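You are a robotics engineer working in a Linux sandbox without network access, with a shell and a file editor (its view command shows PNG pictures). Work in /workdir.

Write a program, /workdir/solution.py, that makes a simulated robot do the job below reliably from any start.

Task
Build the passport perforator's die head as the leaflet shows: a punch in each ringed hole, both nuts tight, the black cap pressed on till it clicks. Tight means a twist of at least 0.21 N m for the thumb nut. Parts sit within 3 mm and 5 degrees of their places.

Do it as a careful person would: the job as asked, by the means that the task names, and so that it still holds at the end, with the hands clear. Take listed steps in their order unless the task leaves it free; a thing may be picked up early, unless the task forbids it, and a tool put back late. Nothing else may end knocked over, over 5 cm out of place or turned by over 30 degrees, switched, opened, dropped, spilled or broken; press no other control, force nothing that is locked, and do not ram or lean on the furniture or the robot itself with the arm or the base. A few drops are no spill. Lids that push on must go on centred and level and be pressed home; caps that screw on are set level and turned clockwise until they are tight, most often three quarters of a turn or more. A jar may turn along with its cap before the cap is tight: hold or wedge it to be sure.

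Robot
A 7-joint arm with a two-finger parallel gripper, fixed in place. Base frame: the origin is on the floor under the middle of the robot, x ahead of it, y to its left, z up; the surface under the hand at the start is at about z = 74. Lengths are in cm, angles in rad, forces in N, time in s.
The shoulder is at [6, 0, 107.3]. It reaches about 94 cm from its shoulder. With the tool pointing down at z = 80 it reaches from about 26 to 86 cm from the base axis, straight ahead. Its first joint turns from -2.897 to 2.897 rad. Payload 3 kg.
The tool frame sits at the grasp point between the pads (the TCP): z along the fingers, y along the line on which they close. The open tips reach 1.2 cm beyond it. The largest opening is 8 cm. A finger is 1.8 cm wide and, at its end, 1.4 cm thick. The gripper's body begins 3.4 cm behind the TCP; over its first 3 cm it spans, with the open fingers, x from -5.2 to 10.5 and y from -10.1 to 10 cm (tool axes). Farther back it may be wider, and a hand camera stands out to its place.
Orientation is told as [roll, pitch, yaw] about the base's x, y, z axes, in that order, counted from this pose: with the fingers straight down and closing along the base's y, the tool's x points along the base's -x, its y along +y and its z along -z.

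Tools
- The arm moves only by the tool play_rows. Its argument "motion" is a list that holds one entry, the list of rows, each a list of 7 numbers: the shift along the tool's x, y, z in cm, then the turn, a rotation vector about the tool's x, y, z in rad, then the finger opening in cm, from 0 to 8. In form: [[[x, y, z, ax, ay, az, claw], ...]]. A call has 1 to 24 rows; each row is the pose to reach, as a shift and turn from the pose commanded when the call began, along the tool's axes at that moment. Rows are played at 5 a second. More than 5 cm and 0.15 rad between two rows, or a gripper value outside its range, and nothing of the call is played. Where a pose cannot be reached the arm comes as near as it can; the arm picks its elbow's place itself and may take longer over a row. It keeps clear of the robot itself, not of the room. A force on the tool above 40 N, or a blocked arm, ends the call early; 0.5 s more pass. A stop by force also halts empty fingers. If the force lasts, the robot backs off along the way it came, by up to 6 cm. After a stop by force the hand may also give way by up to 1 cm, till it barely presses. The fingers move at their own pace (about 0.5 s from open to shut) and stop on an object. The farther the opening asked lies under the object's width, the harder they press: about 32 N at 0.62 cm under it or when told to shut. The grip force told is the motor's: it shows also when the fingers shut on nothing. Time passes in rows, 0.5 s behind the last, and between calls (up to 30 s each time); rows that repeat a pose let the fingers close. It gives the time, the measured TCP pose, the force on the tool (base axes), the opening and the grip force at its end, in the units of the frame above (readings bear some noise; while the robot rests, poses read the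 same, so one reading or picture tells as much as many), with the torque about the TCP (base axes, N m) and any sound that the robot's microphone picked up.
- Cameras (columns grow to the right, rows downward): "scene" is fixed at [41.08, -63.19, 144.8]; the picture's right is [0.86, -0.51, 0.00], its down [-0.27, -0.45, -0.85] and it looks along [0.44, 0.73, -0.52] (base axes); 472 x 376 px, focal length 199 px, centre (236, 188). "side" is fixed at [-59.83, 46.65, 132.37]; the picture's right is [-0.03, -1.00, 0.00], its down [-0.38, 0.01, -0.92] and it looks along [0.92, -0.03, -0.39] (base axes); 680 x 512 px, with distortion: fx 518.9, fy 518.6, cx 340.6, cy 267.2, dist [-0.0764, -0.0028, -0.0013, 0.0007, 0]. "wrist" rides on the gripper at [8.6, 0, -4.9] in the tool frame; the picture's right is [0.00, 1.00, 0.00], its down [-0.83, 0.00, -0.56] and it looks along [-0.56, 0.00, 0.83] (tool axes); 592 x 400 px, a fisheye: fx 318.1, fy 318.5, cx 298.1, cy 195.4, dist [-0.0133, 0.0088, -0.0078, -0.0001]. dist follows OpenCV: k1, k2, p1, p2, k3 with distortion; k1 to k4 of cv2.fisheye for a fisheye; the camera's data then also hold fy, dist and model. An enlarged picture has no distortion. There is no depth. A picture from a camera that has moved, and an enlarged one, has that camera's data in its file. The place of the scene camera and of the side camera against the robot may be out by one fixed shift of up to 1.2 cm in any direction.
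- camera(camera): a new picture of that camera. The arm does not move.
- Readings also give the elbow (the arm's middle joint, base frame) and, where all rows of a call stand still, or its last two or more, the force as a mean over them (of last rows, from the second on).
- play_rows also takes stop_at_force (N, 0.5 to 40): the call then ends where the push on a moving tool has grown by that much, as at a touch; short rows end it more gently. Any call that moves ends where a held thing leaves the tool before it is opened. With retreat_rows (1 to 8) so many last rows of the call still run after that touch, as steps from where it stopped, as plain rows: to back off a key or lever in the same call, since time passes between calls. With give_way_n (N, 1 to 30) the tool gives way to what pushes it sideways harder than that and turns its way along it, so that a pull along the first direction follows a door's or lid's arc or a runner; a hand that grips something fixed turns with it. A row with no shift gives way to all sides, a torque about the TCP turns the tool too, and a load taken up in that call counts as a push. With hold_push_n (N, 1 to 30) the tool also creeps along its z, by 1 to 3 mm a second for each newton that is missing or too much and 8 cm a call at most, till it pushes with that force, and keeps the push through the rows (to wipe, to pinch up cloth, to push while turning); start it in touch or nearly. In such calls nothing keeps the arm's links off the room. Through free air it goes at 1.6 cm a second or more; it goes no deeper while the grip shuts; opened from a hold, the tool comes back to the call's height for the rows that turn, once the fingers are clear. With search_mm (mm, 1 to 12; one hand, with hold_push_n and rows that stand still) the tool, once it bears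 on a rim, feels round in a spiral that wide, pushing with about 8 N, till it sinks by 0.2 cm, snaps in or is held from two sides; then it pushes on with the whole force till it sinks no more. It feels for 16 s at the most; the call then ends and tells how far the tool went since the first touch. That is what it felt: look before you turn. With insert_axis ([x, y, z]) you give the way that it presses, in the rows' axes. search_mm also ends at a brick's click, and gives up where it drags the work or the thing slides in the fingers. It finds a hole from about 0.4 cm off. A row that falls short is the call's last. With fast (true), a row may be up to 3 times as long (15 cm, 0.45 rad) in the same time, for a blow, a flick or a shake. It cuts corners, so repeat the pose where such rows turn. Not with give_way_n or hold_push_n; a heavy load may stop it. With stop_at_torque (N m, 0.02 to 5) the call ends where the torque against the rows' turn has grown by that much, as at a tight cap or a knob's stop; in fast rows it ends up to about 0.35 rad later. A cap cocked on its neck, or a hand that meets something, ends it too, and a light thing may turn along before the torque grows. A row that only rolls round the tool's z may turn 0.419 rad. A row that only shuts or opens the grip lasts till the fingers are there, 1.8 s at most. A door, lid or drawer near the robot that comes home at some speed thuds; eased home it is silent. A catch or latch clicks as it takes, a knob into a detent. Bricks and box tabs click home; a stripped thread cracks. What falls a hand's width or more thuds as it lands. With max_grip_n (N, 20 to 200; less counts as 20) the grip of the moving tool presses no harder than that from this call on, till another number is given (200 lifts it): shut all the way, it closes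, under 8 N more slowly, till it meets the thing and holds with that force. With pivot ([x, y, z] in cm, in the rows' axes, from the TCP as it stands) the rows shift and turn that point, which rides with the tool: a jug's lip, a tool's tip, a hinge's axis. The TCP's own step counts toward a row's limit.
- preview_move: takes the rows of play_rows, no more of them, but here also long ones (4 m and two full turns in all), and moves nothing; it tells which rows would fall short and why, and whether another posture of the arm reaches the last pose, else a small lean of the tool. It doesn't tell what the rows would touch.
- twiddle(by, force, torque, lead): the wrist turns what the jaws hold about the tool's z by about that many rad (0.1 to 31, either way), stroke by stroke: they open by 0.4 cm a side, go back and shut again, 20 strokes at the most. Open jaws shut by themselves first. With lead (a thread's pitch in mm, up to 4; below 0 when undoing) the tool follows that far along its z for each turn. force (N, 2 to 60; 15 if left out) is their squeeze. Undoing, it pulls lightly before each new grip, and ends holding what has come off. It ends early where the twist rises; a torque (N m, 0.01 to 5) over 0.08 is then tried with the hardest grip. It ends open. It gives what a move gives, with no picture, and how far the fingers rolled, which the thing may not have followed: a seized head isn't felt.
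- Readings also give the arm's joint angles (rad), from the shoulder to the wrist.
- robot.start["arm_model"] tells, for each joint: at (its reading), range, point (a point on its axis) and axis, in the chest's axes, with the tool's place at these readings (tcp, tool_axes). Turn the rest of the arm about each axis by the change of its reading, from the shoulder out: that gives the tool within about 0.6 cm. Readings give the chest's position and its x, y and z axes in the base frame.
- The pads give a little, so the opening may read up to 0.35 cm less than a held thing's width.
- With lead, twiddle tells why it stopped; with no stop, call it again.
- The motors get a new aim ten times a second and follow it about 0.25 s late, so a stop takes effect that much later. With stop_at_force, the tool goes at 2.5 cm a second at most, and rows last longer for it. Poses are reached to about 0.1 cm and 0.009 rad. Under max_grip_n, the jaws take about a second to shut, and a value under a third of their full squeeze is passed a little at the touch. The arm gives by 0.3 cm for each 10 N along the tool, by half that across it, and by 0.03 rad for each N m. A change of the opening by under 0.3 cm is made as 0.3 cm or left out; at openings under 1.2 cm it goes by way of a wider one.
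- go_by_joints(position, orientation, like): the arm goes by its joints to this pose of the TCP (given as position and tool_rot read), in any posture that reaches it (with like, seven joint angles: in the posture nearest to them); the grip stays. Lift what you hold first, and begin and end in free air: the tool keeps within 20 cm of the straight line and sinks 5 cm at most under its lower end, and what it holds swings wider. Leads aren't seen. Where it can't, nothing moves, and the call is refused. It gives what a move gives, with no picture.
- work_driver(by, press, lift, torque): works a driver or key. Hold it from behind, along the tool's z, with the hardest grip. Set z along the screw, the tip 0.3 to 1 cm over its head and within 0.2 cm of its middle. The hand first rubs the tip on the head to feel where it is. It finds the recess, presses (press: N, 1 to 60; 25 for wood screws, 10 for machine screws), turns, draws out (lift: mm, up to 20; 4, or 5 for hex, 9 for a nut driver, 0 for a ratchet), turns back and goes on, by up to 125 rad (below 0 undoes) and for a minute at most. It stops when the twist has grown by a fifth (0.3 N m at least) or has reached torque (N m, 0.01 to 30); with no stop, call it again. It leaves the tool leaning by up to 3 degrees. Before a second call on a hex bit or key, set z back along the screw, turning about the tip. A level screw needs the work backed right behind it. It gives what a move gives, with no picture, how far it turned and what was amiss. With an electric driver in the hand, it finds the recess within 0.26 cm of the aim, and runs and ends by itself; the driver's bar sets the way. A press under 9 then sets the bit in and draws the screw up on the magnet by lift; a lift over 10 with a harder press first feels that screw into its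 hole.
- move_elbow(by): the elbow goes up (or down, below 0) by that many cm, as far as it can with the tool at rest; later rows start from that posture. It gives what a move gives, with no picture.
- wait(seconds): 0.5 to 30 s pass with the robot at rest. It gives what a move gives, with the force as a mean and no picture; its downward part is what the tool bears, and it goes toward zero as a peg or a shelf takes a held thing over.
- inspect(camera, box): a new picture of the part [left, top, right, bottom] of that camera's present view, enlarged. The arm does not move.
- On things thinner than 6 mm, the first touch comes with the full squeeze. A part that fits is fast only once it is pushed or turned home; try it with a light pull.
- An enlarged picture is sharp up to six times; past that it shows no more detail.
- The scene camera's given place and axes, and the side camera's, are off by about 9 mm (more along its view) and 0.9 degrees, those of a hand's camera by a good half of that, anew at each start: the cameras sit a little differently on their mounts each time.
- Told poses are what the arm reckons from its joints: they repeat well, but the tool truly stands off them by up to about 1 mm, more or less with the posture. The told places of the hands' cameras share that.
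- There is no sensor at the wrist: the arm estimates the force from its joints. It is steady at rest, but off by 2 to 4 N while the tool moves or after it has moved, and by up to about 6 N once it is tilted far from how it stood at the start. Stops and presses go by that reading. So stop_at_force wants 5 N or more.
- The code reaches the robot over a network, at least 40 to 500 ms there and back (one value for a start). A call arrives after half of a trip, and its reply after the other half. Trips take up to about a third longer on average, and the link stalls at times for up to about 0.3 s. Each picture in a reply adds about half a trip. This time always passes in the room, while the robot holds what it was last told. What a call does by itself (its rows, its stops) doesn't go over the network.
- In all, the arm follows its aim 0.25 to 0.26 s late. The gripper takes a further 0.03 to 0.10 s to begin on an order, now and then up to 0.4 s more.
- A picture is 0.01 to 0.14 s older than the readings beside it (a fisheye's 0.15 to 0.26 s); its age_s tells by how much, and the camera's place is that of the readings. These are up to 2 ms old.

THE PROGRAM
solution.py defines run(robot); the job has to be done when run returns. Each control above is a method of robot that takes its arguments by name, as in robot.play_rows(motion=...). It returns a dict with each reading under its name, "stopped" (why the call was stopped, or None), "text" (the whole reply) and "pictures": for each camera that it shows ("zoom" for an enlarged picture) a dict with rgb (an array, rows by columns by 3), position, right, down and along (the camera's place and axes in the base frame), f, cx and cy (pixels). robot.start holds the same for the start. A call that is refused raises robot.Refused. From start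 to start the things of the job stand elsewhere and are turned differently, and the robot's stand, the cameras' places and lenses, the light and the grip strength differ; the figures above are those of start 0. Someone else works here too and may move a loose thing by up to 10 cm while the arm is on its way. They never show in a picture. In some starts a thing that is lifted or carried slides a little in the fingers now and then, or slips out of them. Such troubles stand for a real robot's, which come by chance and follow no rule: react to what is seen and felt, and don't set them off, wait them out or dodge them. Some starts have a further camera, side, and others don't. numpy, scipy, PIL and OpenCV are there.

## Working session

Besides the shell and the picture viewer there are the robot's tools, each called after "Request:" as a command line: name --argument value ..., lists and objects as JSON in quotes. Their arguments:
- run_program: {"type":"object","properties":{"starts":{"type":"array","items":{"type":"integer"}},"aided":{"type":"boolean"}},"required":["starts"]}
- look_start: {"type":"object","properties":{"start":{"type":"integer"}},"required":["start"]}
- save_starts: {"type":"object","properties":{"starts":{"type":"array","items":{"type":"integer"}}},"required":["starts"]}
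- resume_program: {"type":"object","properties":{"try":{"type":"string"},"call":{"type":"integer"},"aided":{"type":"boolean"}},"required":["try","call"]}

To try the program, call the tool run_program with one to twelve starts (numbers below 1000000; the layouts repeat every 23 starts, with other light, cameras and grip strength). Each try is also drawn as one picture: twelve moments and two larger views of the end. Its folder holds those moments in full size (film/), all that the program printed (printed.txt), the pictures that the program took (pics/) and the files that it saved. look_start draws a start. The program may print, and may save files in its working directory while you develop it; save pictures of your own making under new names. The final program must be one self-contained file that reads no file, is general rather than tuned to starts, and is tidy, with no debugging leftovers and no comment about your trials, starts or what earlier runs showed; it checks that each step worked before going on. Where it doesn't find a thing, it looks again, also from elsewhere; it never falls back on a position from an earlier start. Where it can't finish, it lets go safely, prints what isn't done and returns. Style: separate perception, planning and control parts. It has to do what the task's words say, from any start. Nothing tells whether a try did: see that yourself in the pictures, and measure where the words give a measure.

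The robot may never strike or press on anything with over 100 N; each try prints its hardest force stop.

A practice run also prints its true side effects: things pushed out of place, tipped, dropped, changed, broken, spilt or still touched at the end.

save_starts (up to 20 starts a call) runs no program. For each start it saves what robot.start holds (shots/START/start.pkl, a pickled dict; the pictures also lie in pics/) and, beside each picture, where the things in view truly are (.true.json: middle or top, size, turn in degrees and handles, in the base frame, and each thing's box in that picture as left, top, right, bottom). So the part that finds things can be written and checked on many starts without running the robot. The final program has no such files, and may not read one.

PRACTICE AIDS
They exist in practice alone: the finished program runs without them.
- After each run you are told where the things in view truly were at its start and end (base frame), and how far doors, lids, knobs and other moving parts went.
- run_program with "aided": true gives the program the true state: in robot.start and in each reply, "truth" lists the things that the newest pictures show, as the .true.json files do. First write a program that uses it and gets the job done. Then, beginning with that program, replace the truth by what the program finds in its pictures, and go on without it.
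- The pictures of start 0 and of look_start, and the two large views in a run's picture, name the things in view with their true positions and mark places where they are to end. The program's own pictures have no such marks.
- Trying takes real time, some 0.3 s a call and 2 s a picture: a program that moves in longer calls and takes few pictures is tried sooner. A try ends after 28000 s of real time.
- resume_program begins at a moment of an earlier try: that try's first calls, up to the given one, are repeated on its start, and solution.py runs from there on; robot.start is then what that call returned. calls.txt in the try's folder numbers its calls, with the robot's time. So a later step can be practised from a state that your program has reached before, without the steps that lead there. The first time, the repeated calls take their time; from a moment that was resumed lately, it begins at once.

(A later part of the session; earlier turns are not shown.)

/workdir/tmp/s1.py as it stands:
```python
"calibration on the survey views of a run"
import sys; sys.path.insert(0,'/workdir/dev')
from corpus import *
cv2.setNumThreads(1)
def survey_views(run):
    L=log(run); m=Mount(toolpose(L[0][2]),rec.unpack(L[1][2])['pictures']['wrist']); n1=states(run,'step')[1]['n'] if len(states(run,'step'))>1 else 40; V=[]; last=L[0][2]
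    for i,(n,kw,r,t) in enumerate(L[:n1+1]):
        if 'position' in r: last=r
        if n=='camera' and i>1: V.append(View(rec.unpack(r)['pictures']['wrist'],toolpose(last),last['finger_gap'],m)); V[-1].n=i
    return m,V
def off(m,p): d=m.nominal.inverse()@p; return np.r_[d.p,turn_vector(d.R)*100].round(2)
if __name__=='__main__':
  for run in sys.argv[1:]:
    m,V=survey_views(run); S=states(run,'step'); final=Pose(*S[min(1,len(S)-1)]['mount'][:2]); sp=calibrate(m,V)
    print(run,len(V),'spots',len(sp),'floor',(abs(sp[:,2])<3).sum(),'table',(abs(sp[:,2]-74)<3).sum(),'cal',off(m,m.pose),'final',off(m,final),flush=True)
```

```bash
cd /workdir; cat dev/cfg.json; echo; wc -l src/*; cat tmp/s2.py; cat tmp/o2.txt | head -50
```

```text
{"1":{"steal":[13],"stop":14},"2":{"steal":[9,13],"stop":14},"4":{"steal":[11,13],"stop":14},
"5":{"drop":{"punch":0.4},"range":[1.0,1.2],"most":3,"stop":14},
"6":{"drop":{"thumb nut":1.0,"cap":1.0},"range":[0,1.0]},
"13":{"drop":{"thumb nut":0.6,"cap":1.0},"range":[0.95,1.2]},
"17":{"drop":{"backing plate":1.0,"cap":1.0},"range":[0.5,1.2]}}

     6 src/00_head.py
   111 src/10_geometry.py
   299 src/20_parts.py
   152 src/30_views.py
   184 src/35_fit.py
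    99 src/40_detect.py
   311 src/45_scene.py
    86 src/50_kinematics.py
   337 src/55_plan.py
   129 src/60_arm.py
   504 src/70_job.py
  2218 total
"finger fit after the SIFT calibration"
import sys; sys.path.insert(0,'/workdir/tmp')
from s1 import *
def finger_shift(V,d=.5):
    still=copy.copy(V[0]); still.screens=[]; still.rgb=np.median([v.rgb for v in V],axis=0).astype(np.uint8)
    M=Matcher(finger_fronts(still.gap),[still],axes=still.camera.R); pose,sup=M.fit(still.tool,(.25,.25,.6,0,0,0)); return (still.tool.inverse()@pose).p,sup,still
if __name__=='__main__':
  for a in sys.argv[1:]:
    if '_' in a:
        m,V=survey_views(a); final=Pose(*states(a,'step')[1]['mount'][:2]); calibrate(m,V)
        if a=='031_start17': final=Pose(*rec.load('/workdir/runs/021_start17','fits.pkl')[-1]['mount'][:2])
    else:
        st,V,T,m,spots=survey(int(a)); V=V[:24]; L,p,R,b=pickle.load(open('/workdir/tmp/scene%s.pkl'%a,'rb')); final=Pose(p,R)
    t0=time.time(); s,sup,still=finger_shift(V); e=lambda p:(off(m,p)-off(m,final))
    print(a,'cal err',e(m.pose),'-> %.2f'%sup,e(m.pose.shifted(-s))[:3],'%.1fs'%(time.time()-t0),flush=True)
  Image.fromarray(still.rgb).save('/workdir/tmp/a.png')
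0 cal err [ 0.06  0.13 -0.01  0.34 -0.07  0.18] -> 0.91 [0.02 0.03 0.  ] 0.2s
1 cal err [ 0.06  0.17 -0.31  0.17 -0.07  0.02] -> 0.90 [ 0.01  0.01 -0.01] 0.1s
2 cal err [ 0.   -0.02  0.17  0.08  0.    0.07] -> 0.90 [0.   0.01 0.  ] 0.1s
3 cal err [-0.02  0.08 -0.06  0.2  -0.04 -0.09] -> 0.91 [0.   0.01 0.01] 0.2s
4 cal err [ 0.02 -0.07  0.27  0.03 -0.09 -0.02] -> 0.91 [0.01 0.01 0.  ] 0.2s
5 cal err [-0.04  0.08 -0.16 -0.02 -0.02 -0.18] -> 0.91 [-0.01  0.   -0.02] 0.2s
6 cal err [ 0.09  0.08 -0.03  0.13 -0.2   0.03] -> 0.91 [ 0.01  0.01 -0.03] 0.2s
7 cal err [-0.01  0.12 -0.11  0.2   0.02  0.04] -> 0.92 [-0.01  0.02 -0.01] 0.2s
8 cal err [ 0.02  0.03  0.14  0.16 -0.05  0.03] -> 0.91 [ 0.01  0.01 -0.02] 0.2s
9 cal err [ 0.06  0.    0.42  0.17 -0.08  0.1 ] -> 0.91 [ 0.01  0.02 -0.01] 0.2s
10 cal err [ 0.09  0.09  0.35  0.3  -0.12  0.21] -> 0.87 [ 0.02  0.03 -0.01] 0.2s
11 cal err [-0.07  0.06 -0.14  0.04  0.13  0.06] -> 0.92 [-0.02  0.    0.  ] 0.2s
12 cal err [ 0.05  0.1   0.09  0.13 -0.08  0.14] -> 0.89 [ 0.02  0.03 -0.06] 0.2s
13 cal err [ 0.06  0.05  0.18  0.22 -0.11 -0.04] -> 0.91 [0.01 0.01 0.  ] 0.2s
14 cal err [-0.01 -0.07  0.27  0.14  0.01  0.11] -> 0.91 [0.01 0.   0.04] 0.2s
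15 cal err [ 0.   -0.12  0.4   0.04  0.01  0.08] -> 0.91 [ 0.01  0.   -0.02] 0.2s
16 cal err [ 0.04  0.02  0.35  0.22 -0.11  0.01] -> 0.91 [0.01 0.02 0.  ] 0.2s
17 cal err [ 0.01 -0.04  0.28  0.12 -0.03 -0.06] -> 0.91 [0.   0.01 0.02] 0.2s
18 cal err [ 0.11  0.12 -0.09  0.16 -0.19  0.1 ] -> 0.90 [ 0.02  0.02 -0.01] 0.2s
19 cal err [ 0.01  0.08  0.13  0.24 -0.06  0.04] -> 0.90 [0.   0.02 0.  ] 0.2s
20 cal err [-0.02 -0.09  0.55  0.11 -0.05  0.02] -> 0.91 [ 0.    0.01 -0.03] 0.2s
21 cal err [-0.03  0.1   0.13  0.31  0.07  0.03] -> 0.91 [ 0.    0.02 -0.02] 0.2s
22 cal err [-0.04  0.09 -0.11  0.23  0.07 -0.08] -> 0.91 [-0.01  0.03 -0.03] 0.2s
```

```bash
cd /workdir; cat src/00_head.py src/10_geometry.py src/20_parts.py
```

```text
"""Builds the passport perforator's die head.

Perception fits models of the parts to the wrist camera's pictures, planning finds grasps and
paths that keep clear of the other things, and control carries the leaflet's steps out and
checks each of them.
"""
import copy
import itertools
from collections import Counter
from dataclasses import dataclass
from functools import partial

import cv2
import numpy as np
from scipy.linalg import block_diag
from scipy.ndimage import gaussian_filter1d, maximum_filter
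from scipy.optimize import least_squares
from scipy.spatial import ConvexHull, cKDTree
from scipy.spatial.transform import Rotation

# =====================================================================================
# Geometry (cm, rad)
# =====================================================================================

UP = np.array([0.0, 0.0, 1.0])
FINGERS_DOWN = np.diag([-1.0, 1.0, -1.0])


def turn(vector):
    """The rotation matrix of a rotation vector."""
    return cv2.Rodrigues(np.asarray(vector, float))[0]


def turn_vector(matrix):
    return Rotation.from_matrix(matrix).as_rotvec()


def unit(vectors):
    return vectors / (np.linalg.norm(vectors, axis=-1, keepdims=True) + 1e-12)


def wrap(angle, middle=0.0, period=2 * np.pi):
    return (angle - middle + period / 2) % period - period / 2 + middle


class Pose:
    """A rigid transform; calling it maps points."""

    def __init__(self, p=(0, 0, 0), R=None):
        self.p = np.array(p, float)
        self.R = np.eye(3) if R is None else np.array(R, float)

    @classmethod
    def of(cls, vector):
        """From a shift and a rotation vector."""
        return cls(vector[:3], turn(vector[3:6]))

    @classmethod
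    def level(cls, x, y, z, yaw=0.0):
        return cls((x, y, z), turn(yaw * UP))

    def __matmul__(self, other):
        return Pose(self(other.p), self.R @ other.R)

    def __call__(self, points):
        return np.asarray(points) @ self.R.T + self.p

    def inverse(self):
        return Pose(-self.R.T @ self.p, self.R.T)

    def squared(self):
        """With the rounding errors taken out of its axes."""
        return Pose(self.p, Rotation.from_matrix(self.R).as_matrix())

    def shifted(self, shift):
        return Pose(self.p + shift, self.R)

    def raised(self, height):
        return self.shifted(height * UP)

    def nudged(self, vector):
        """Shifted and turned about its own origin, along the parent frame's axes."""
        return Pose(self.p + vector[:3], turn(vector[3:6]) @ self.R)

    def toward(self, other, share):
        step = np.r_[other.p - self.p, turn_vector(other.R @ self.R.T)]
        return self.nudged(step * share)

    def distance(self, other):
        return np.linalg.norm(self.p - other.p)

    def angle(self, other):
        return np.arccos(np.clip((np.trace(self.R.T @ other.R) - 1) / 2, -1, 1))

    @property
    def yaw(self):
        return np.arctan2(self.R[1, 0], self.R[0, 0])

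    @property
    def tilt(self):
        return np.arccos(np.clip(self.R[2, 2], -1, 1))


def hand_axes(yaw, pitch=0.0, roll=0.0):
    """Tool axes; at yaw 0 the camera is on the -x side, and a pitch above 0 lifts it."""
    return turn(yaw * UP) @ turn((roll, pitch, 0)) @ FINGERS_DOWN


def hand_yaw(axes):
    return np.arctan2(-axes[1, 0] - axes[0, 1], axes[1, 1] - axes[0, 0])


def hand_angles(axes):
    """Yaw, pitch and roll of tool axes: the inverse of hand_axes."""
    yaw = hand_yaw(axes)
    roll, pitch, _ = turn_vector(turn(-yaw * UP) @ axes @ FINGERS_DOWN)
    return yaw, pitch, roll
# =====================================================================================
# The parts and the hand: solids for planning, edges for seeing
# =====================================================================================

TABLE = 74.0


def crossing(points, rays, axis, low, high):
    """Where rays enter and leave the layer between two values of one coordinate."""
    slope = np.where(abs(rays[:, axis]) < 1e-9, 1e-9, rays[:, axis])
    a, b = (low - points[:, axis]) / slope, (high - points[:, axis]) / slope
    return np.minimum(a, b), np.maximum(a, b)


class Box:
    """A solid with faces along the axes."""

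    def __init__(self, xs, ys, zs):
        self.low, self.high = np.sort([xs, ys, zs], axis=1).T.astype(float)

    def grown(self, margin):
        return Box(*np.c_[self.low - margin, self.high + margin])

    def corners(self):
        return np.array(list(itertools.product(*zip(self.low, self.high))))

    def surface(self, spacing):
        ticks = [np.linspace(a, b, int((b - a) / spacing) + 2) for a, b in zip(self.low, self.high)]
        grid = np.stack(np.meshgrid(*ticks), -1).reshape(-1, 3)
        return grid[((grid == self.low) | (grid == self.high)).any(1)]

    def distance(self, points):
        return np.linalg.norm(np.maximum(np.maximum(self.low - points, points - self.high), 0), axis=-1)

    def blocks(self, points, rays, margin):
        layers = np.array([crossing(points, rays, k, self.low[k] - margin, self.high[k] + margin) for k in range(3)])
        return np.maximum(layers[:, 0].max(0), 0) < np.minimum(layers[:, 1].min(0), 1)

    def silhouette(self, eye):
        return []


class Cylinder:
    """An upright solid cylinder."""

    def __init__(self, radius, bottom, top, x=0.0, y=0.0):
        self.radius, self.bottom, self.top, self.centre = radius, bottom, top, np.array([x, y])

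    def grown(self, margin):
        return Cylinder(self.radius + margin, self.bottom - margin, self.top + margin, *self.centre)

    def surface(self, spacing):
        rings = [(self.radius, z) for z in np.linspace(self.bottom, self.top, int((self.top - self.bottom) / spacing) + 2)]
        rings += [(r, z) for r in np.arange(0, self.radius, spacing) for z in (self.bottom, self.top)]
        return np.vstack([circle(r, z, *self.centre, count=int(9 * r / spacing) + 2)[0] for r, z in rings])

    def distance(self, points):
        outward = np.linalg.norm(points[..., :2] - self.centre, axis=-1) - self.radius
        upward = np.maximum(self.bottom - points[..., 2], points[..., 2] - self.top)
        return np.hypot(np.maximum(outward, 0), np.maximum(upward, 0))

    def blocks(self, points, rays, margin):
        enter, leave = crossing(points, rays, 2, self.bottom - margin, self.top + margin)
        off, flat = points[:, :2] - self.centre, rays[:, :2]
        a, b = (flat * flat).sum(1) + 1e-12, (off * flat).sum(1)
        root = np.sqrt(np.maximum(b * b - a * ((off * off).sum(1) - (self.radius + margin) ** 2), 0))
        return np.maximum(np.maximum(enter, (-b - root) / a), 0) < np.minimum(np.minimum(leave, (root - b) / a), 1)

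    def silhouette(self, eye):
        """The two lines in which the wall ends as seen from an eye, with fewer points if they are seen end-on."""
        off = eye[:2] - self.centre
        side = np.arccos(min(1, self.radius / (np.linalg.norm(off) + 1e-9)))
        spacing = max(0.16, 0.055 * abs(eye[2] - self.top) / (np.linalg.norm(off) + 1e-9))
        lines = []
        for angle in np.arctan2(off[1], off[0]) + np.array([-side, side]):
            x, y = self.centre + self.radius * np.array([np.cos(angle), np.sin(angle)])
            lines.append(line((x, y, self.bottom), (x, y, self.top), spacing))
        return lines


def circle(radius, z, x=0.0, y=0.0, count=None):
    """Points on a level circle, and its direction at each."""
    angles = np.linspace(0, 2 * np.pi, count or int(8 + 24 * radius), endpoint=False)
    cos, sin = np.cos(angles), np.sin(angles)
    return np.c_[x + radius * cos, y + radius * sin, z + 0 * cos], np.c_[-sin, cos, 0 * cos]


def line(start, end, spacing=0.4):
    """Points on a line, and its direction at each."""
    start, span = np.array(start, float), np.subtract(end, start)
    count = int(np.linalg.norm(span) / spacing) + 1
    return start + span * (np.arange(count)[:, None] + 0.5) / count, np.tile(unit(span), (count, 1))


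def rectangle(half_x, half_y, z, x=0.0, y=0.0):
    corners = [(x + i * half_x, y + j * half_y, z) for i, j in ((1, 1), (-1, 1), (-1, -1), (1, -1))]
    return [line(corners[k - 1], corners[k]) for k in range(4)]


def joined(curves):
    return np.vstack([points for points, _ in curves]), np.vstack([ways for _, ways in curves])


class Shape:
    """A kind of thing, with its origin in the middle of its underside.

    `top` are the edges that show from above, `edges` the further ones; `paint` tells how well
    colours suit it, as a number from 0 to 1.
    """

    def __init__(self, name, solids, top=(), edges=(), paint=None, spacing=0.4, count=1):
        self.name, self.solids, self.paint, self.count = name, solids, paint, count
        self.top, self.edges = list(top), list(top) + list(edges)
        self.cloud = np.vstack([solid.surface(spacing) for solid in solids])
        self.core = np.vstack([solid.grown(-0.14).surface(spacing) for solid in solids])
        self.bounds = Box(*np.c_[self.cloud.min(0), self.cloud.max(0)])
        self.height = self.bounds.high[2]
        self.radius = np.linalg.norm(self.cloud[:, :2], axis=1).max()
        self.round = all(isinstance(solid, Cylinder) for solid in solids)

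    def blocks(self, points, eye, margin):
        return np.any([solid.blocks(points, eye - points, margin) for solid in self.solids], axis=0)

    def outline(self, eye):
        """The edge points that show from an eye, and the edges' directions."""
        points, ways = joined(self.edges + [curve for solid in self.solids for curve in solid.silhouette(eye)])
        seen = ~self.blocks(points, eye, -0.012)
        return points[seen], ways[seen]


@dataclass(eq=False)
class Thing:
    shape: Shape
    pose: Pose

    @property
    def middle(self):
        return self.pose(UP * self.shape.height / 2)

    def cloud(self):
        return self.pose(self.shape.cloud)

    def reached(self, points, depth):
        """Whether any of the points lies that deep in the thing."""
        local = self.pose.inverse()(points)
        return any(solid.grown(-depth).distance(local).min() == 0 for solid in self.shape.solids)

    def hides(self, points, eye, margin=-0.012):
        back = self.pose.inverse()
        return self.shape.blocks(back(points), back(eye), margin)


class Group:
    """Things that move as one, seen as one shape with the origin of the first."""

    name, paint, round = "stack", None, False

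    def __init__(self, things):
        self.members = [Thing(thing.shape, things[0].pose.inverse() @ thing.pose) for thing in things]
        self.radius, self.height = things[0].shape.radius, things[0].shape.height

    def outline(self, eye):
        curves = [(member.pose, member.shape.outline(member.pose.inverse()(eye))) for member in self.members]
        points, ways = joined([(pose(points), ways @ pose.R.T) for pose, (points, ways) in curves])
        seen = ~np.any([member.hides(points, eye) for member in self.members], axis=0)
        return points[seen], ways[seen]


def ramp(value, low, high):
    return np.clip((value - low) / (high - low), 0, 1)


def painted(*colour, hue=0.3, gloss=0.0):
    """Tells how well colours match this one, give or take some hue; a glossy one varies more in brightness."""
    def match(rgb):
        ratios = np.log((rgb + 8.0) / (np.array(colour, np.float32) + 8.0))
        return ramp(np.ptp(ratios, axis=-1), 2 * hue, hue) * ramp(abs(ratios.mean(-1)) - gloss, 0.8, 0.45)
    return match


TABLE_COLOUR = (200, 175, 135)
TABLE_PAINT = painted(*TABLE_COLOUR, hue=0.08, gloss=0.4)
POSTS = (-7.0, 7.0)
POST_TOP = 9.0
SHANK = 2.8
PLATE_LENGTH, PLATE_WIDTH = 16.6, 5.6
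HOLES = [(2.1 * i, 1.8 * j) for i in range(-2, 3) for j in (-1, 0, 1)]
RINGED_HOLES = [(2.1 * i, 1.8 * j) for i in range(-2, 3) for j in (-1, 0, 1) if (i + j) % 2]


def plate(name, thickness, paint, top=(), edges=(), solids=()):
    half_x, half_y = PLATE_LENGTH / 2, PLATE_WIDTH / 2
    top = [*rectangle(half_x, half_y, thickness), *(circle(0.445, thickness, x) for x in POSTS), *top]
    body = Box((-half_x, half_x), (-half_y, half_y), (0, thickness))
    return Shape(name, [body, *solids], top, [*rectangle(half_x, half_y, 0), *edges], paint)


SHOE = Shape("die shoe",
             [Box((-8.97, 8.97), (-3.97, 3.97), (0, 1.8)), *(Cylinder(0.39, 1.8, 8.85, x) for x in POSTS)],
             rectangle(8.97, 3.97, 1.8),
             [*rectangle(8.97, 3.97, 0), *(circle(r, z, x) for x in POSTS for r, z in ((0.39, 1.8), (0.39, 8.85), (0.3, POST_TOP)))],
             painted(119, 113, 105))
DIE_PLATE = plate("die plate", 0.6, painted(46, 53, 70, gloss=0.25), *([circle(0.325, z, *hole) for hole in HOLES] for z in (0.6, 0)))
HOLDER = plate("punch holder", 1.0, painted(212, 156, 60),
               [circle(0.754 if hole in RINGED_HOLES else 0.325, 1.0, *hole) for hole in HOLES],
               [circle(r, 1.0, *hole) for hole in RINGED_HOLES for r in (0.325, 0.462)])
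BACKING_PLATE = plate("backing plate", 0.6, painted(82, 152, 83), edges=[circle(0.8, 0.6), circle(0.8, 1.55), circle(0.65, 1.7)],
                      solids=[Cylinder(0.8, 0.6, 1.55)])
SPRING = Shape("spring", [Cylinder(1.0, 0, 2.5)], [circle(1.0, 2.5), circle(0.45, 2.5)], [circle(1.0, 0), circle(0.45, 0)],
               painted(186, 72, 58), count=2)
PUNCH = Shape("punch", [Cylinder(0.3, 0, SHANK), Cylinder(0.64, SHANK, 3.8)], [circle(0.62, 3.8)], [circle(0.64, SHANK)],
              painted(165, 156, 144, hue=0.115, gloss=0.1), count=8)
EMPTY_HOLE = Shape("empty hole", [Box((-0.3, 0.3), (-0.3, 0.3), (-0.5, -0.1))], [circle(0.325, 0), circle(0.462, 0)])
NUT = Shape("thumb nut", [Cylinder(0.8, 0, 0.5), Cylinder(1.39, 0.5, 1.5)], [circle(1.39, 1.5), circle(0.425, 1.5)],
            [circle(1.39, 0.5), circle(0.8, 0), circle(0.425, 0)], painted(150, 108, 36, gloss=0.45), count=2)
CAP = Shape("cap", [Cylinder(1.4, 0, 1.6), Cylinder(0.6, 1.6, 1.9)], [circle(1.4, 1.6)], [circle(1.4, 0)], painted(73, 66, 60))

BLOCK = Shape("punch block", [Box((-7.2, 7.2), (-3.6, 3.6), (0, 2.4))],
              [*rectangle(7.2, 3.6, 2.4), *(circle(0.33, 2.4, x, y) for x in (-5.4, -1.8, 1.8, 5.4) for y in (-2, 2))],
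              rectangle(7.2, 3.6, 0), painted(74, 68, 64), 0.6)
REST = Shape("plate rest",
             [*(Box((x - 0.6, x + 0.6), (-12.5, 12.5), (0, 1.4)) for x in (-6.2, 6.2)),
              *(Box((-5.6, 5.6), (y - 0.8, y + 0.8), (0, 0.6)) for y in (-10.5, 10.5))],
             [*rectangle(0.6, 12.5, 1.4, -6.2), *rectangle(0.6, 12.5, 1.4, 6.2),
              *rectangle(5.6, 0.8, 0.6, 0, -10.5), *rectangle(5.6, 0.8, 0.6, 0, 10.5)])
LEAFLET_LEAN = np.radians(30)
LEAFLET = Shape("leaflet", [Box((-21, 21), (0, 0.4), (0.5, 30.5)), Box((-21, 21), (0.4, 17), (2, 11))], [],
                [line((-21, 0, 0.5), (21, 0, 0.5), 1), *(line((x, 0, 0.5), (x, 0, 24), 0.5) for x in (-21, 21))], spacing=1.2)

PLATES = (DIE_PLATE, HOLDER, BACKING_PLATE)
REVERSIBLE = (SPRING, DIE_PLATE)


def alike(pose, shape, turns=36):
    """The poses in which a part looks the same as in this one."""
    sides = [pose] + [pose @ Pose(shape.height * UP, turn((np.pi, 0, 0)))] * (shape in REVERSIBLE)
    yaws = np.linspace(0, 2 * np.pi, turns if shape.round else 2, endpoint=False)
    return [side @ Pose.level(0, 0, 0, yaw) for side in sides for yaw in yaws]


@dataclass(eq=False)
class Seat:
    """Where a part goes on its base.

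    It begins to engage `entry` over that place, may drop home from `drop` over it, and is later
    screwed down by `sink`.
    """
    shape: Shape
    base: Shape
    place: tuple
    entry: float
    drop: float
    sink: float = 0.0

    def pose(self, base):
        return base.pose @ Pose(self.place)

    def holds(self, thing, base):
        """Whether a part of the right shape sits here, on a base of the right shape."""
        def close(pose):
            x, y, z = thing.pose.p - pose.p
            return np.hypot(x, y) < 0.3 and -0.45 - self.sink < z < 0.45 and thing.pose.angle(pose) < 0.15

        return thing.shape is self.shape and base.shape is self.base and any(map(close, alike(self.pose(base), self.shape)))


SEATS = [Seat(DIE_PLATE, SHOE, (0, 0, 1.8), 7.2, 1.5),
         *(Seat(SPRING, SHOE, (x, 0, 2.4), 6.6, 2.4) for x in POSTS),
         Seat(HOLDER, SHOE, (0, 0, 4.9), 4.1, 0.6),
         *(Seat(PUNCH, HOLDER, (*hole, -1.8), SHANK, 1.5) for hole in RINGED_HOLES),
         Seat(BACKING_PLATE, SHOE, (0, 0, 6.9), 2.1, 0.15),
         *(Seat(NUT, SHOE, (x, 0, 8.25), 0.75, 0.0, 0.75) for x in POSTS),
         Seat(CAP, BACKING_PLATE, (0, 0, 0.7), 1.0, 0.0)]
NICHES = SEATS + [Seat(PUNCH, HOLDER, (*hole, -1.8), SHANK, 1.5) for hole in HOLES if hole not in RINGED_HOLES]

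CAMERA_PLACE = np.array([8.6, 0, -4.9])
CAMERA_AHEAD = np.array([-0.5625, 0, 0.8268])
CAMERA_SLANT = 0.597


def finger_boxes(gap):
    """The fingers in the tool's frame at an opening; the tips come first."""
    steps = [(0.9, 0.0, 1.45, -0.6, 1.2), (1.0, 0.3, 2.0, -1.4, -0.6), (1.1, 0.3, 2.8, -3.4, -1.4)]
    return [Box((-half, half), (side * (gap / 2 + inner), side * (gap / 2 + outer)), (top, bottom))
            for half, inner, outer, top, bottom in steps for side in (-1, 1)]


def finger_fronts(gap):
    """The edges that the finger tips turn to the camera, in the tool's frame."""
    ends = [((0.1, 0.93), (0.85, 0.93)), ((0.92, -0.4), (0.92, 0.85)), ((1.415, -0.4), (1.415, 0.7))]
    edges = [line(*((0.958, side * (gap / 2 + y), z) for y, z in pair), 0.12) for pair in ends for side in (-1, 1)]
    return Shape("fingers", finger_boxes(gap)[:2], edges)


HAND_BOXES = [Box((-2.2, 2.2), (-10.2, 10.2), (-5.2, -3.4)), Box((-3.3, 3.3), (-10.4, 10.4), (-10.6, -5.2)),
              Box((-5.3, -2.2), (-3.5, 3.5), (-10.6, -4.3)), Box((7.2, 11.4), (-2.2, 2.2), (-9.2, -4.4)),
              Box((3.0, 10.0), (-2.0, 2.0), (-12.0, -7.0)), Box((-5.5, 5.5), (-5.5, 5.5), (-27.0, -10.6))]
```

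```bash
cd /workdir; cat src/30_views.py src/35_fit.py
```

```text
# =====================================================================================
# Perception
# =====================================================================================


class Mount:
    """Where the wrist camera sits on the tool, and the factors that take out its colour cast."""

    def __init__(self, tool, picture):
        axes = np.array([picture["right"], picture["down"], picture["along"]]).T
        self.nominal = tool.inverse() @ Pose(picture["position"], Rotation.from_matrix(axes).as_matrix())
        self.pose = self.nominal
        self.lens = Lens(picture)
        self.balance = np.ones(3, np.float32)


class Lens:
    """Maps between a picture's pixels and directions in the camera's frame."""

    def __init__(self, picture):
        self.focal = np.array([picture["f"], picture.get("fy", picture["f"])])
        self.centre = np.array([picture["cx"], picture["cy"]])
        self.size = np.array(picture["rgb"].shape[1::-1])
        self.fisheye = np.array(picture["dist"]) if picture.get("model") == "fisheye" else None

    def pixels(self, points):
        side, depth = points[..., :2], points[..., 2:]
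        if self.fisheye is None:
            return side / np.maximum(depth, 1e-3) * self.focal + self.centre
        radius = np.hypot(side[..., :1], side[..., 1:]) + 1e-9
        angle = np.minimum(np.arctan2(radius, depth), 1.4)
        bent = angle * np.polyval([*self.fisheye[::-1], 1], angle * angle)
        return side * (bent / radius) * self.focal + self.centre

    def rays(self, pixels):
        flat = (pixels - self.centre) / self.focal
        if self.fisheye is not None:
            flat = cv2.fisheye.undistortPoints(flat[None], np.eye(3), self.fisheye)[0]
        return unit(np.c_[flat, np.ones(len(flat))])

    def covers(self, pixels, border=3):
        return ((pixels >= border) & (pixels < self.size - 1 - border)).all(-1)


class Outlook:
    """What the wrist camera can see from a pose of the hand, past the fingers and their load."""

    def __init__(self, tool, gap, mount, load=None):
        self.tool, self.gap, self.mount, self.lens = tool, gap, mount, mount.lens
        self.screens = finger_boxes(gap) + HAND_BOXES[:1]
        self.carried = [Thing(load.thing.shape, tool @ load.grip)] if load else []

    @property
    def camera(self):
        return self.tool @ self.mount.pose

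    def pixels(self, points):
        return self.lens.pixels(self.camera.inverse()(points))

    def shows(self, points, shape=None):
        """Which points are in the picture; a load doesn't hide those of its own shape."""
        local = self.tool.inverse()(points)
        hidden = [box.blocks(local, self.mount.pose.p - local, -0.03) for box in self.screens]
        hidden += [thing.hides(points, self.camera.p, 0.08) for thing in self.carried if thing.shape is not shape]
        return self.lens.covers(self.pixels(points)) & ~np.any(hidden, axis=0) & (points[:, 2] > TABLE - 0.6)


class View(Outlook):
    """An outlook with its picture."""

    def __init__(self, picture, *outlook):
        super().__init__(*outlook)
        self.rgb = np.ascontiguousarray(picture["rgb"])
        self.lens = Lens(picture)

    def cover(self, clouds):
        """A mask of the pixels that convex bodies cover, each given by points."""
        mask = np.zeros(self.rgb.shape[:2], np.uint8)
        for local in map(self.camera.inverse(), clouds):
            ahead = local[unit(local)[:, 2] > 0.3]
            if len(ahead):
                corners = unit(ahead[cv2.convexHull((ahead[:, :2] / ahead[:, 2:]).astype(np.float32), returnPoints=False)[:, 0]])
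                rim = np.linspace(corners, np.roll(corners, -1, axis=0), 10, axis=1).reshape(-1, 3)
                cv2.fillPoly(mask, [np.rint(self.lens.pixels(rim)).astype(np.int32)], 1)
        return mask

    def uncovered(self, things=()):
        """A mask of the pixels that neither the hand nor the things cover."""
        fingers = [self.tool(box.grown(0.25).surface(0.5)) for box in finger_boxes(self.gap)]
        return 1 - self.cover(fingers + [thing.cloud() for thing in [*things, *self.carried]])

    def without(self, things, table):
        """A copy of the view in which all that the things, the table or the room account for has the table's colour."""
        colours = self.rgb * self.mount.balance
        known = np.maximum(TABLE_PAINT(colours), 1 - cv2.erode(self.cover([table.cloud]), np.ones((15, 15), np.uint8)))
        solids = [(thing, solid) for thing in things for solid in thing.shape.solids]
        for thing, solid in sorted(solids, key=lambda pair: pair[0].pose(pair[1].surface(2.0))[:, 2].max()):
            paint, margin = thing.shape.paint, 1.0 if thing.shape is LEAFLET else 0.2
            inside, near = (self.cover([thing.pose(solid.grown(grow).surface(1.0))]) > 0 for grow in (-0.15, margin))
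            known[inside] = 0
            known[near] = np.max([known[near], *(paint(colours[near] * light) for light in (0.8, 1.8))], axis=0) if paint else 1
        view = copy.copy(self)
        view.rgb = np.clip(self.rgb + (TABLE_COLOUR - colours) / self.mount.balance * known[..., None], 0, 255).astype(np.uint8)
        return view


def match_features(views):
    """Rays to the same spots in pairs of views: the two views' numbers and the two rays."""
    sift, matcher = cv2.SIFT_create(500, contrastThreshold=0.02), cv2.BFMatcher()
    found = []
    for view in views:
        keys, looks = sift.detectAndCompute(view.rgb, view.uncovered())
        found.append((view.lens.rays(np.array([key.pt for key in keys]) - 0.25), looks) if len(keys) > 8 else None)
    matches = []
    for i, j in itertools.combinations(range(len(views)), 2):
        if found[i] and found[j] and 5 < views[i].camera.distance(views[j].camera) < 36:
            pairs = matcher.knnMatch(found[i][1], found[j][1], k=2)
            matches += [(i, j, *found[i][0][best.queryIdx], *found[j][0][best.trainIdx])
                        for best, second in pairs if best.distance < 0.7 * second.distance]
    matches = np.array(matches).reshape(-1, 8)
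    return matches[:, 0].astype(int), matches[:, 1].astype(int), matches[:, 2:5], matches[:, 5:]


def calibrate(mount, views):
    """Sets the mount so that matched rays meet, those to the floor at its height; returns the spots where they do."""
    first, second, first_rays, second_rays = match_features(views)

    def triangulate(change):
        cameras = [view.tool @ mount.nominal @ Pose.of(change) for view in views]
        places, axes = np.array([c.p for c in cameras]), np.array([c.R for c in cameras])
        a = np.einsum("nij,nj->ni", axes[first], first_rays)
        b = np.einsum("nij,nj->ni", axes[second], second_rays)
        base, normal = places[second] - places[first], np.cross(a, b)
        spread = np.hypot(*(np.linalg.norm(np.cross(base, ray), axis=1) for ray in (a, b)))
        depth = (np.cross(base, b) * normal).sum(1) / (normal * normal).sum(1)
        miss = (base * normal).sum(1) / spread * mount.lens.focal[0]
        return miss, depth, places[first] + a * depth[:, None]

    def errors(change):
        miss, _, spots = triangulate(change)
        return np.r_[miss[use], 0.35 * spots[on_floor, 2], 0.3 * change / doubt]

    change = np.zeros(6)
    doubt = np.array([1, 1, 1, 0.02, 0.02, 0.02])
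    for scale in (4.0, 1.2, 0.5):
        miss, depth, spots = triangulate(change)
        use = (abs(miss) < 4 * scale) & (depth > 5)
        on_floor = use & (abs(spots[:, 2]) < 3 + 2 * scale)
        change = least_squares(errors, change, loss="cauchy", f_scale=scale, x_scale=doubt).x
    mount.pose = mount.nominal @ Pose.of(change)
    miss, depth, spots = triangulate(change)
    return spots[(abs(miss) < 0.8) & (depth > 5)]
def edge_field(rgb):
    """For each pixel, how clearly an edge runs there: the doubled angle's cosine and sine."""
    smooth = cv2.GaussianBlur(rgb.astype(np.float32), (0, 0), 0.7)
    dx, dy = (cv2.Sobel(smooth, -1, *order, scale=1 / 8) for order in ((1, 0), (0, 1)))
    total = np.ones((1, 3), np.float32)
    xx, yy, xy = (cv2.transform(product, total) for product in (dx * dx, dy * dy, dx * dy))
    level = 2 * cv2.GaussianBlur(xx + yy, (0, 0), 2.0) + 12.0
    return cv2.merge([(xx - yy) / level, 2 * xy / level])


def sample(image, pixels, method=cv2.INTER_LINEAR):
    """The image's values at a table of pixels."""
    return cv2.remap(image, pixels.astype(np.float32), None, method)


class Sighting:
    """A thing's edges as one view would show them, less what the hand and other things hide."""

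    def __init__(self, view, shape, pose, others):
        self.view, self.shape, self.pose = view, shape, pose
        self.others = [other for other in others if other.pose.distance(pose) < other.shape.radius + shape.radius + 12]
        eye = view.camera.p
        points, ways = shape.outline(pose.inverse()(eye))
        world = pose(points)
        seen = self.shows(world)
        self.share = seen.mean()
        self.points = points[seen]
        self.pixels = view.pixels(world[seen])
        self.along = unit(view.pixels(pose(self.points + 0.01 * ways[seen])) - self.pixels)
        self.across = np.c_[-self.along[:, 1], self.along[:, 0]]
        self.scale = view.lens.focal[0] / np.linalg.norm(pose(UP * shape.height / 2) - eye)

    def shows(self, points):
        hidden = [other.hides(points, self.view.camera.p) for other in self.others]
        return self.view.shows(points, self.shape) & ~np.any(hidden, axis=0)

    def colours(self, points):
        """The picture's colours at those of the points that show."""
        columns, rows = np.rint(self.view.pixels(points[self.shows(points)])).astype(int).T
        return self.view.rgb[rows, columns] * self.view.mount.balance

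    def agreement(self, shifts, turns, blur):
        """For each nudge of the pose, the summed edge response; edges are smeared by blur (cm)."""
        back = self.view.camera.inverse()
        arms = (self.points @ self.pose.R.T) @ (back.R @ turns).transpose(0, 2, 1)
        pixels = self.view.lens.pixels(arms + back(self.pose.p + shifts)[:, None])
        low = np.clip(self.pixels.min(0) - 4 * blur * self.scale - 12, 0, None).astype(int)
        high = (self.pixels.max(0) + 4 * blur * self.scale + 12).astype(int)
        shrink = max(1, int(blur * self.scale / 1.5))
        crop = self.view.rgb[low[1]:high[1], low[0]:high[0]]
        crop = cv2.resize(crop, None, fx=1 / shrink, fy=1 / shrink, interpolation=cv2.INTER_AREA)
        smear = max(0.5, blur * self.scale / shrink)
        field = cv2.GaussianBlur(edge_field(crop), (0, 0), smear) * np.hypot(1, smear / 0.9)
        found = sample(field, (pixels - low + 0.5) / shrink - 0.5)
        x, y = self.across.T
        return np.minimum(found[..., 0] * (x * x - y * y) + found[..., 1] * (2 * x * y), 1).sum(1)

    def nearest_edges(self, reach):
        """For each point, whether the picture has an edge within reach (cm), and its pixel."""
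        span = max(2.5, reach * self.scale)
        steps = np.arange(-np.ceil(span) - 3, np.ceil(span) + 3.1, 0.5)
        across = self.pixels[:, None] + steps[:, None] * self.across[:, None]
        profile = sum(sample(self.view.rgb, across + k * self.along[:, None], cv2.INTER_CUBIC).astype(np.float32)
                      for k in (-1.5, -0.5, 0.5, 1.5)) / 4
        slope = np.linalg.norm(gaussian_filter1d(profile, 1.9, axis=1, order=1), axis=2) * 2
        before, here, after = slope[:, :-2], slope[:, 1:-1], slope[:, 2:]
        merit = ((here >= before) & (here > after) & (here > 2)) * np.sqrt(here) * np.exp(-1.4 * (steps[1:-1] / span) ** 2)
        best = np.arange(len(merit)), merit.argmax(1)
        bend = np.minimum(before[best] - 2 * here[best] + after[best], -1e-6)
        offsets = steps[1:-1][best[1]] + 0.25 * (before[best] - after[best]) / bend
        return merit[best] > 0, self.pixels + offsets[:, None] * self.across

    def equations(self, reach):
        """A row for each edge found: how its miss grows with nudges of the thing and the mount, and the miss."""
        found, edges = self.nearest_edges(reach)
        camera = self.view.camera
        local = camera.inverse()(self.pose(self.points))
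        moved = np.array([self.view.lens.pixels(local + 1e-3 * axis) for axis in np.eye(3)])
        pull = ((moved - self.pixels) * self.across).sum(2).T / 1e-3
        push = pull @ camera.R.T
        misses = ((self.pixels - edges) * self.across).sum(1)
        rows = np.c_[push, np.cross(self.points @ self.pose.R.T, push), -pull, np.cross(pull, local), misses]
        return rows[found] / (0.3 + 0.25 * reach * self.scale)


def robust_step(slopes, misses, start):
    """The step that shrinks most misses and keeps start + step small."""
    step = np.zeros(len(start))
    for _ in range(4):
        weights = 0.25 / (1 + (misses + slopes @ step) ** 2)
        weighted = slopes.T * weights
        step = -np.linalg.solve(weighted @ slopes + np.eye(len(start)), weighted @ misses + start)
    return step


class Matcher:
    """Fits a shape to views.

    A doubt is six spreads: shifts and turns along the given axes, about a pivot that lies by
    the given offset from the thing's origin.
    """

    def __init__(self, shape, views, others=(), axes=np.eye(3), pivot=np.zeros(3)):
        self.shape, self.views, self.others = shape, views, others
        self.axes = np.kron(np.eye(2), axes)
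        self.axes[:3, 3:] = np.cross(pivot, axes.T).T

    def sightings(self, pose):
        middle = pose(UP * self.shape.height / 2)
        near = [view for view in self.views
                if view.lens.covers(view.pixels(middle), -self.shape.radius * view.lens.focal[0] / view.camera.distance(pose))]
        found = [Sighting(view, self.shape, pose, self.others) for view in near]
        found = sorted((s for s in found if len(s.points) > 7), key=lambda s: -s.scale * s.share)
        return found[:7]

    def evidence(self, pose):
        """How many outline points the views bear out, and how many they should show."""
        sightings = self.sightings(pose)
        found = sum(s.agreement(np.zeros((1, 3)), np.eye(3)[None], 0.03)[0] for s in sightings)
        return found, sum(len(s.points) for s in sightings) + 5

    def best(self, poses):
        """The pose that accounts for most edges, earlier ones first, and its support, from about 0 to 1."""
        found, expected = np.array([self.evidence(pose) for pose in poses]).T
        k = np.argmax(found - 0.3 * expected - 0.01 * expected.max() * np.arange(len(poses)))
        return poses[k], found[k] / expected[k]

    def paint(self, pose):
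        """How much of the thing's body shows in its colour."""
        colours = np.vstack([np.zeros((0, 3))] + [s.colours(pose(self.shape.core)) for s in self.sightings(pose)])
        return self.shape.paint(colours).sum() / (len(colours) + 5) if self.shape.paint else 1.0

    def search(self, pose, doubt, tries=400):
        """The best pose within a few doubts: rounds of ever closer random nudges."""
        random = np.random.default_rng(0)
        doubt = np.array(doubt, float)
        lever = max(self.shape.radius, self.shape.height / 2)
        size = max(doubt[:3].max(), lever * doubt[3:].max() / 2)
        best, share = np.zeros((1, 6)), 1.0
        while share * size > 0.05:
            centre = pose.nudged(self.axes @ best[0])
            sightings = self.sightings(centre)
            nudges = np.vstack([best, best[np.arange(tries) % len(best)] + random.normal(size=(tries, 6)) * doubt * share])
            nudges = np.clip(nudges, -3 * doubt, 3 * doubt)
            relative = (nudges - best[0]) @ self.axes.T
            turns = Rotation.from_rotvec(relative[:, 3:]).as_matrix()
            score = sum((s.agreement(relative[:, :3], turns, 0.45 * share * size + 0.03) for s in sightings), np.zeros(len(nudges)))
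            best = nudges[np.argsort(-score, kind="stable")[:12]]
            share *= 0.62
        return pose.nudged(self.axes @ best[0])

    def equations(self, pose, reach):
        return np.vstack([np.zeros((0, 13))] + [s.equations(reach) for s in self.sightings(pose)])

    def refine(self, pose, doubt, reaches=(0.15, 0.08, 0.04), start=None):
        """The pose that lays the outline on the nearest edges; the doubt counts from the given pose."""
        basis = self.axes * np.array(doubt, float)
        nudge = np.zeros(6)
        if start is not None:
            nudge = np.linalg.pinv(basis) @ np.r_[start.p - pose.p, turn_vector(start.R @ pose.R.T)]
        for reach in reaches:
            rows = self.equations(pose.nudged(basis @ nudge), reach)
            nudge += robust_step(rows[:, :6] @ basis, rows[:, 12], nudge)
        return pose.nudged(basis @ nudge)

    def fit(self, pose, doubt):
        """The fitted pose and its support."""
        return self.best([self.refine(pose, doubt, start=start) for start in (pose, self.search(pose, doubt))])


def adjust(mount, views, things, doubt):
    """Corrects the mount, by the fingers and by things that stand on the table, and the things' places with it."""
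    level = np.array([0.3, 0.3, 0, 0, 0, 0.03])
    fingers = finger_fronts(views[0].gap)
    for reach in (0.35, 0.25, 0.15, 0.1, 0.06):
        blocks = [Matcher(thing.shape, views, [t for t in things if t is not thing]).equations(thing.pose, reach)
                  for thing in things]
        on_hand = np.vstack([Sighting(view, fingers, view.tool, []).equations(min(reach, 0.2)) for view in views[::2]])
        rows = np.vstack(blocks + [on_hand])
        slopes = np.c_[rows[:, 6:12] * doubt, block_diag(*(block[:, :6] * level for block in blocks), on_hand[:, :0])]
        steps = robust_step(slopes, rows[:, 12], np.zeros(slopes.shape[1])).reshape(-1, 6)
        mount.pose = mount.pose @ Pose.of(steps[0] * doubt)
        for thing, step in zip(things, steps[1:]):
            thing.pose = thing.pose.nudged(step * level)
```

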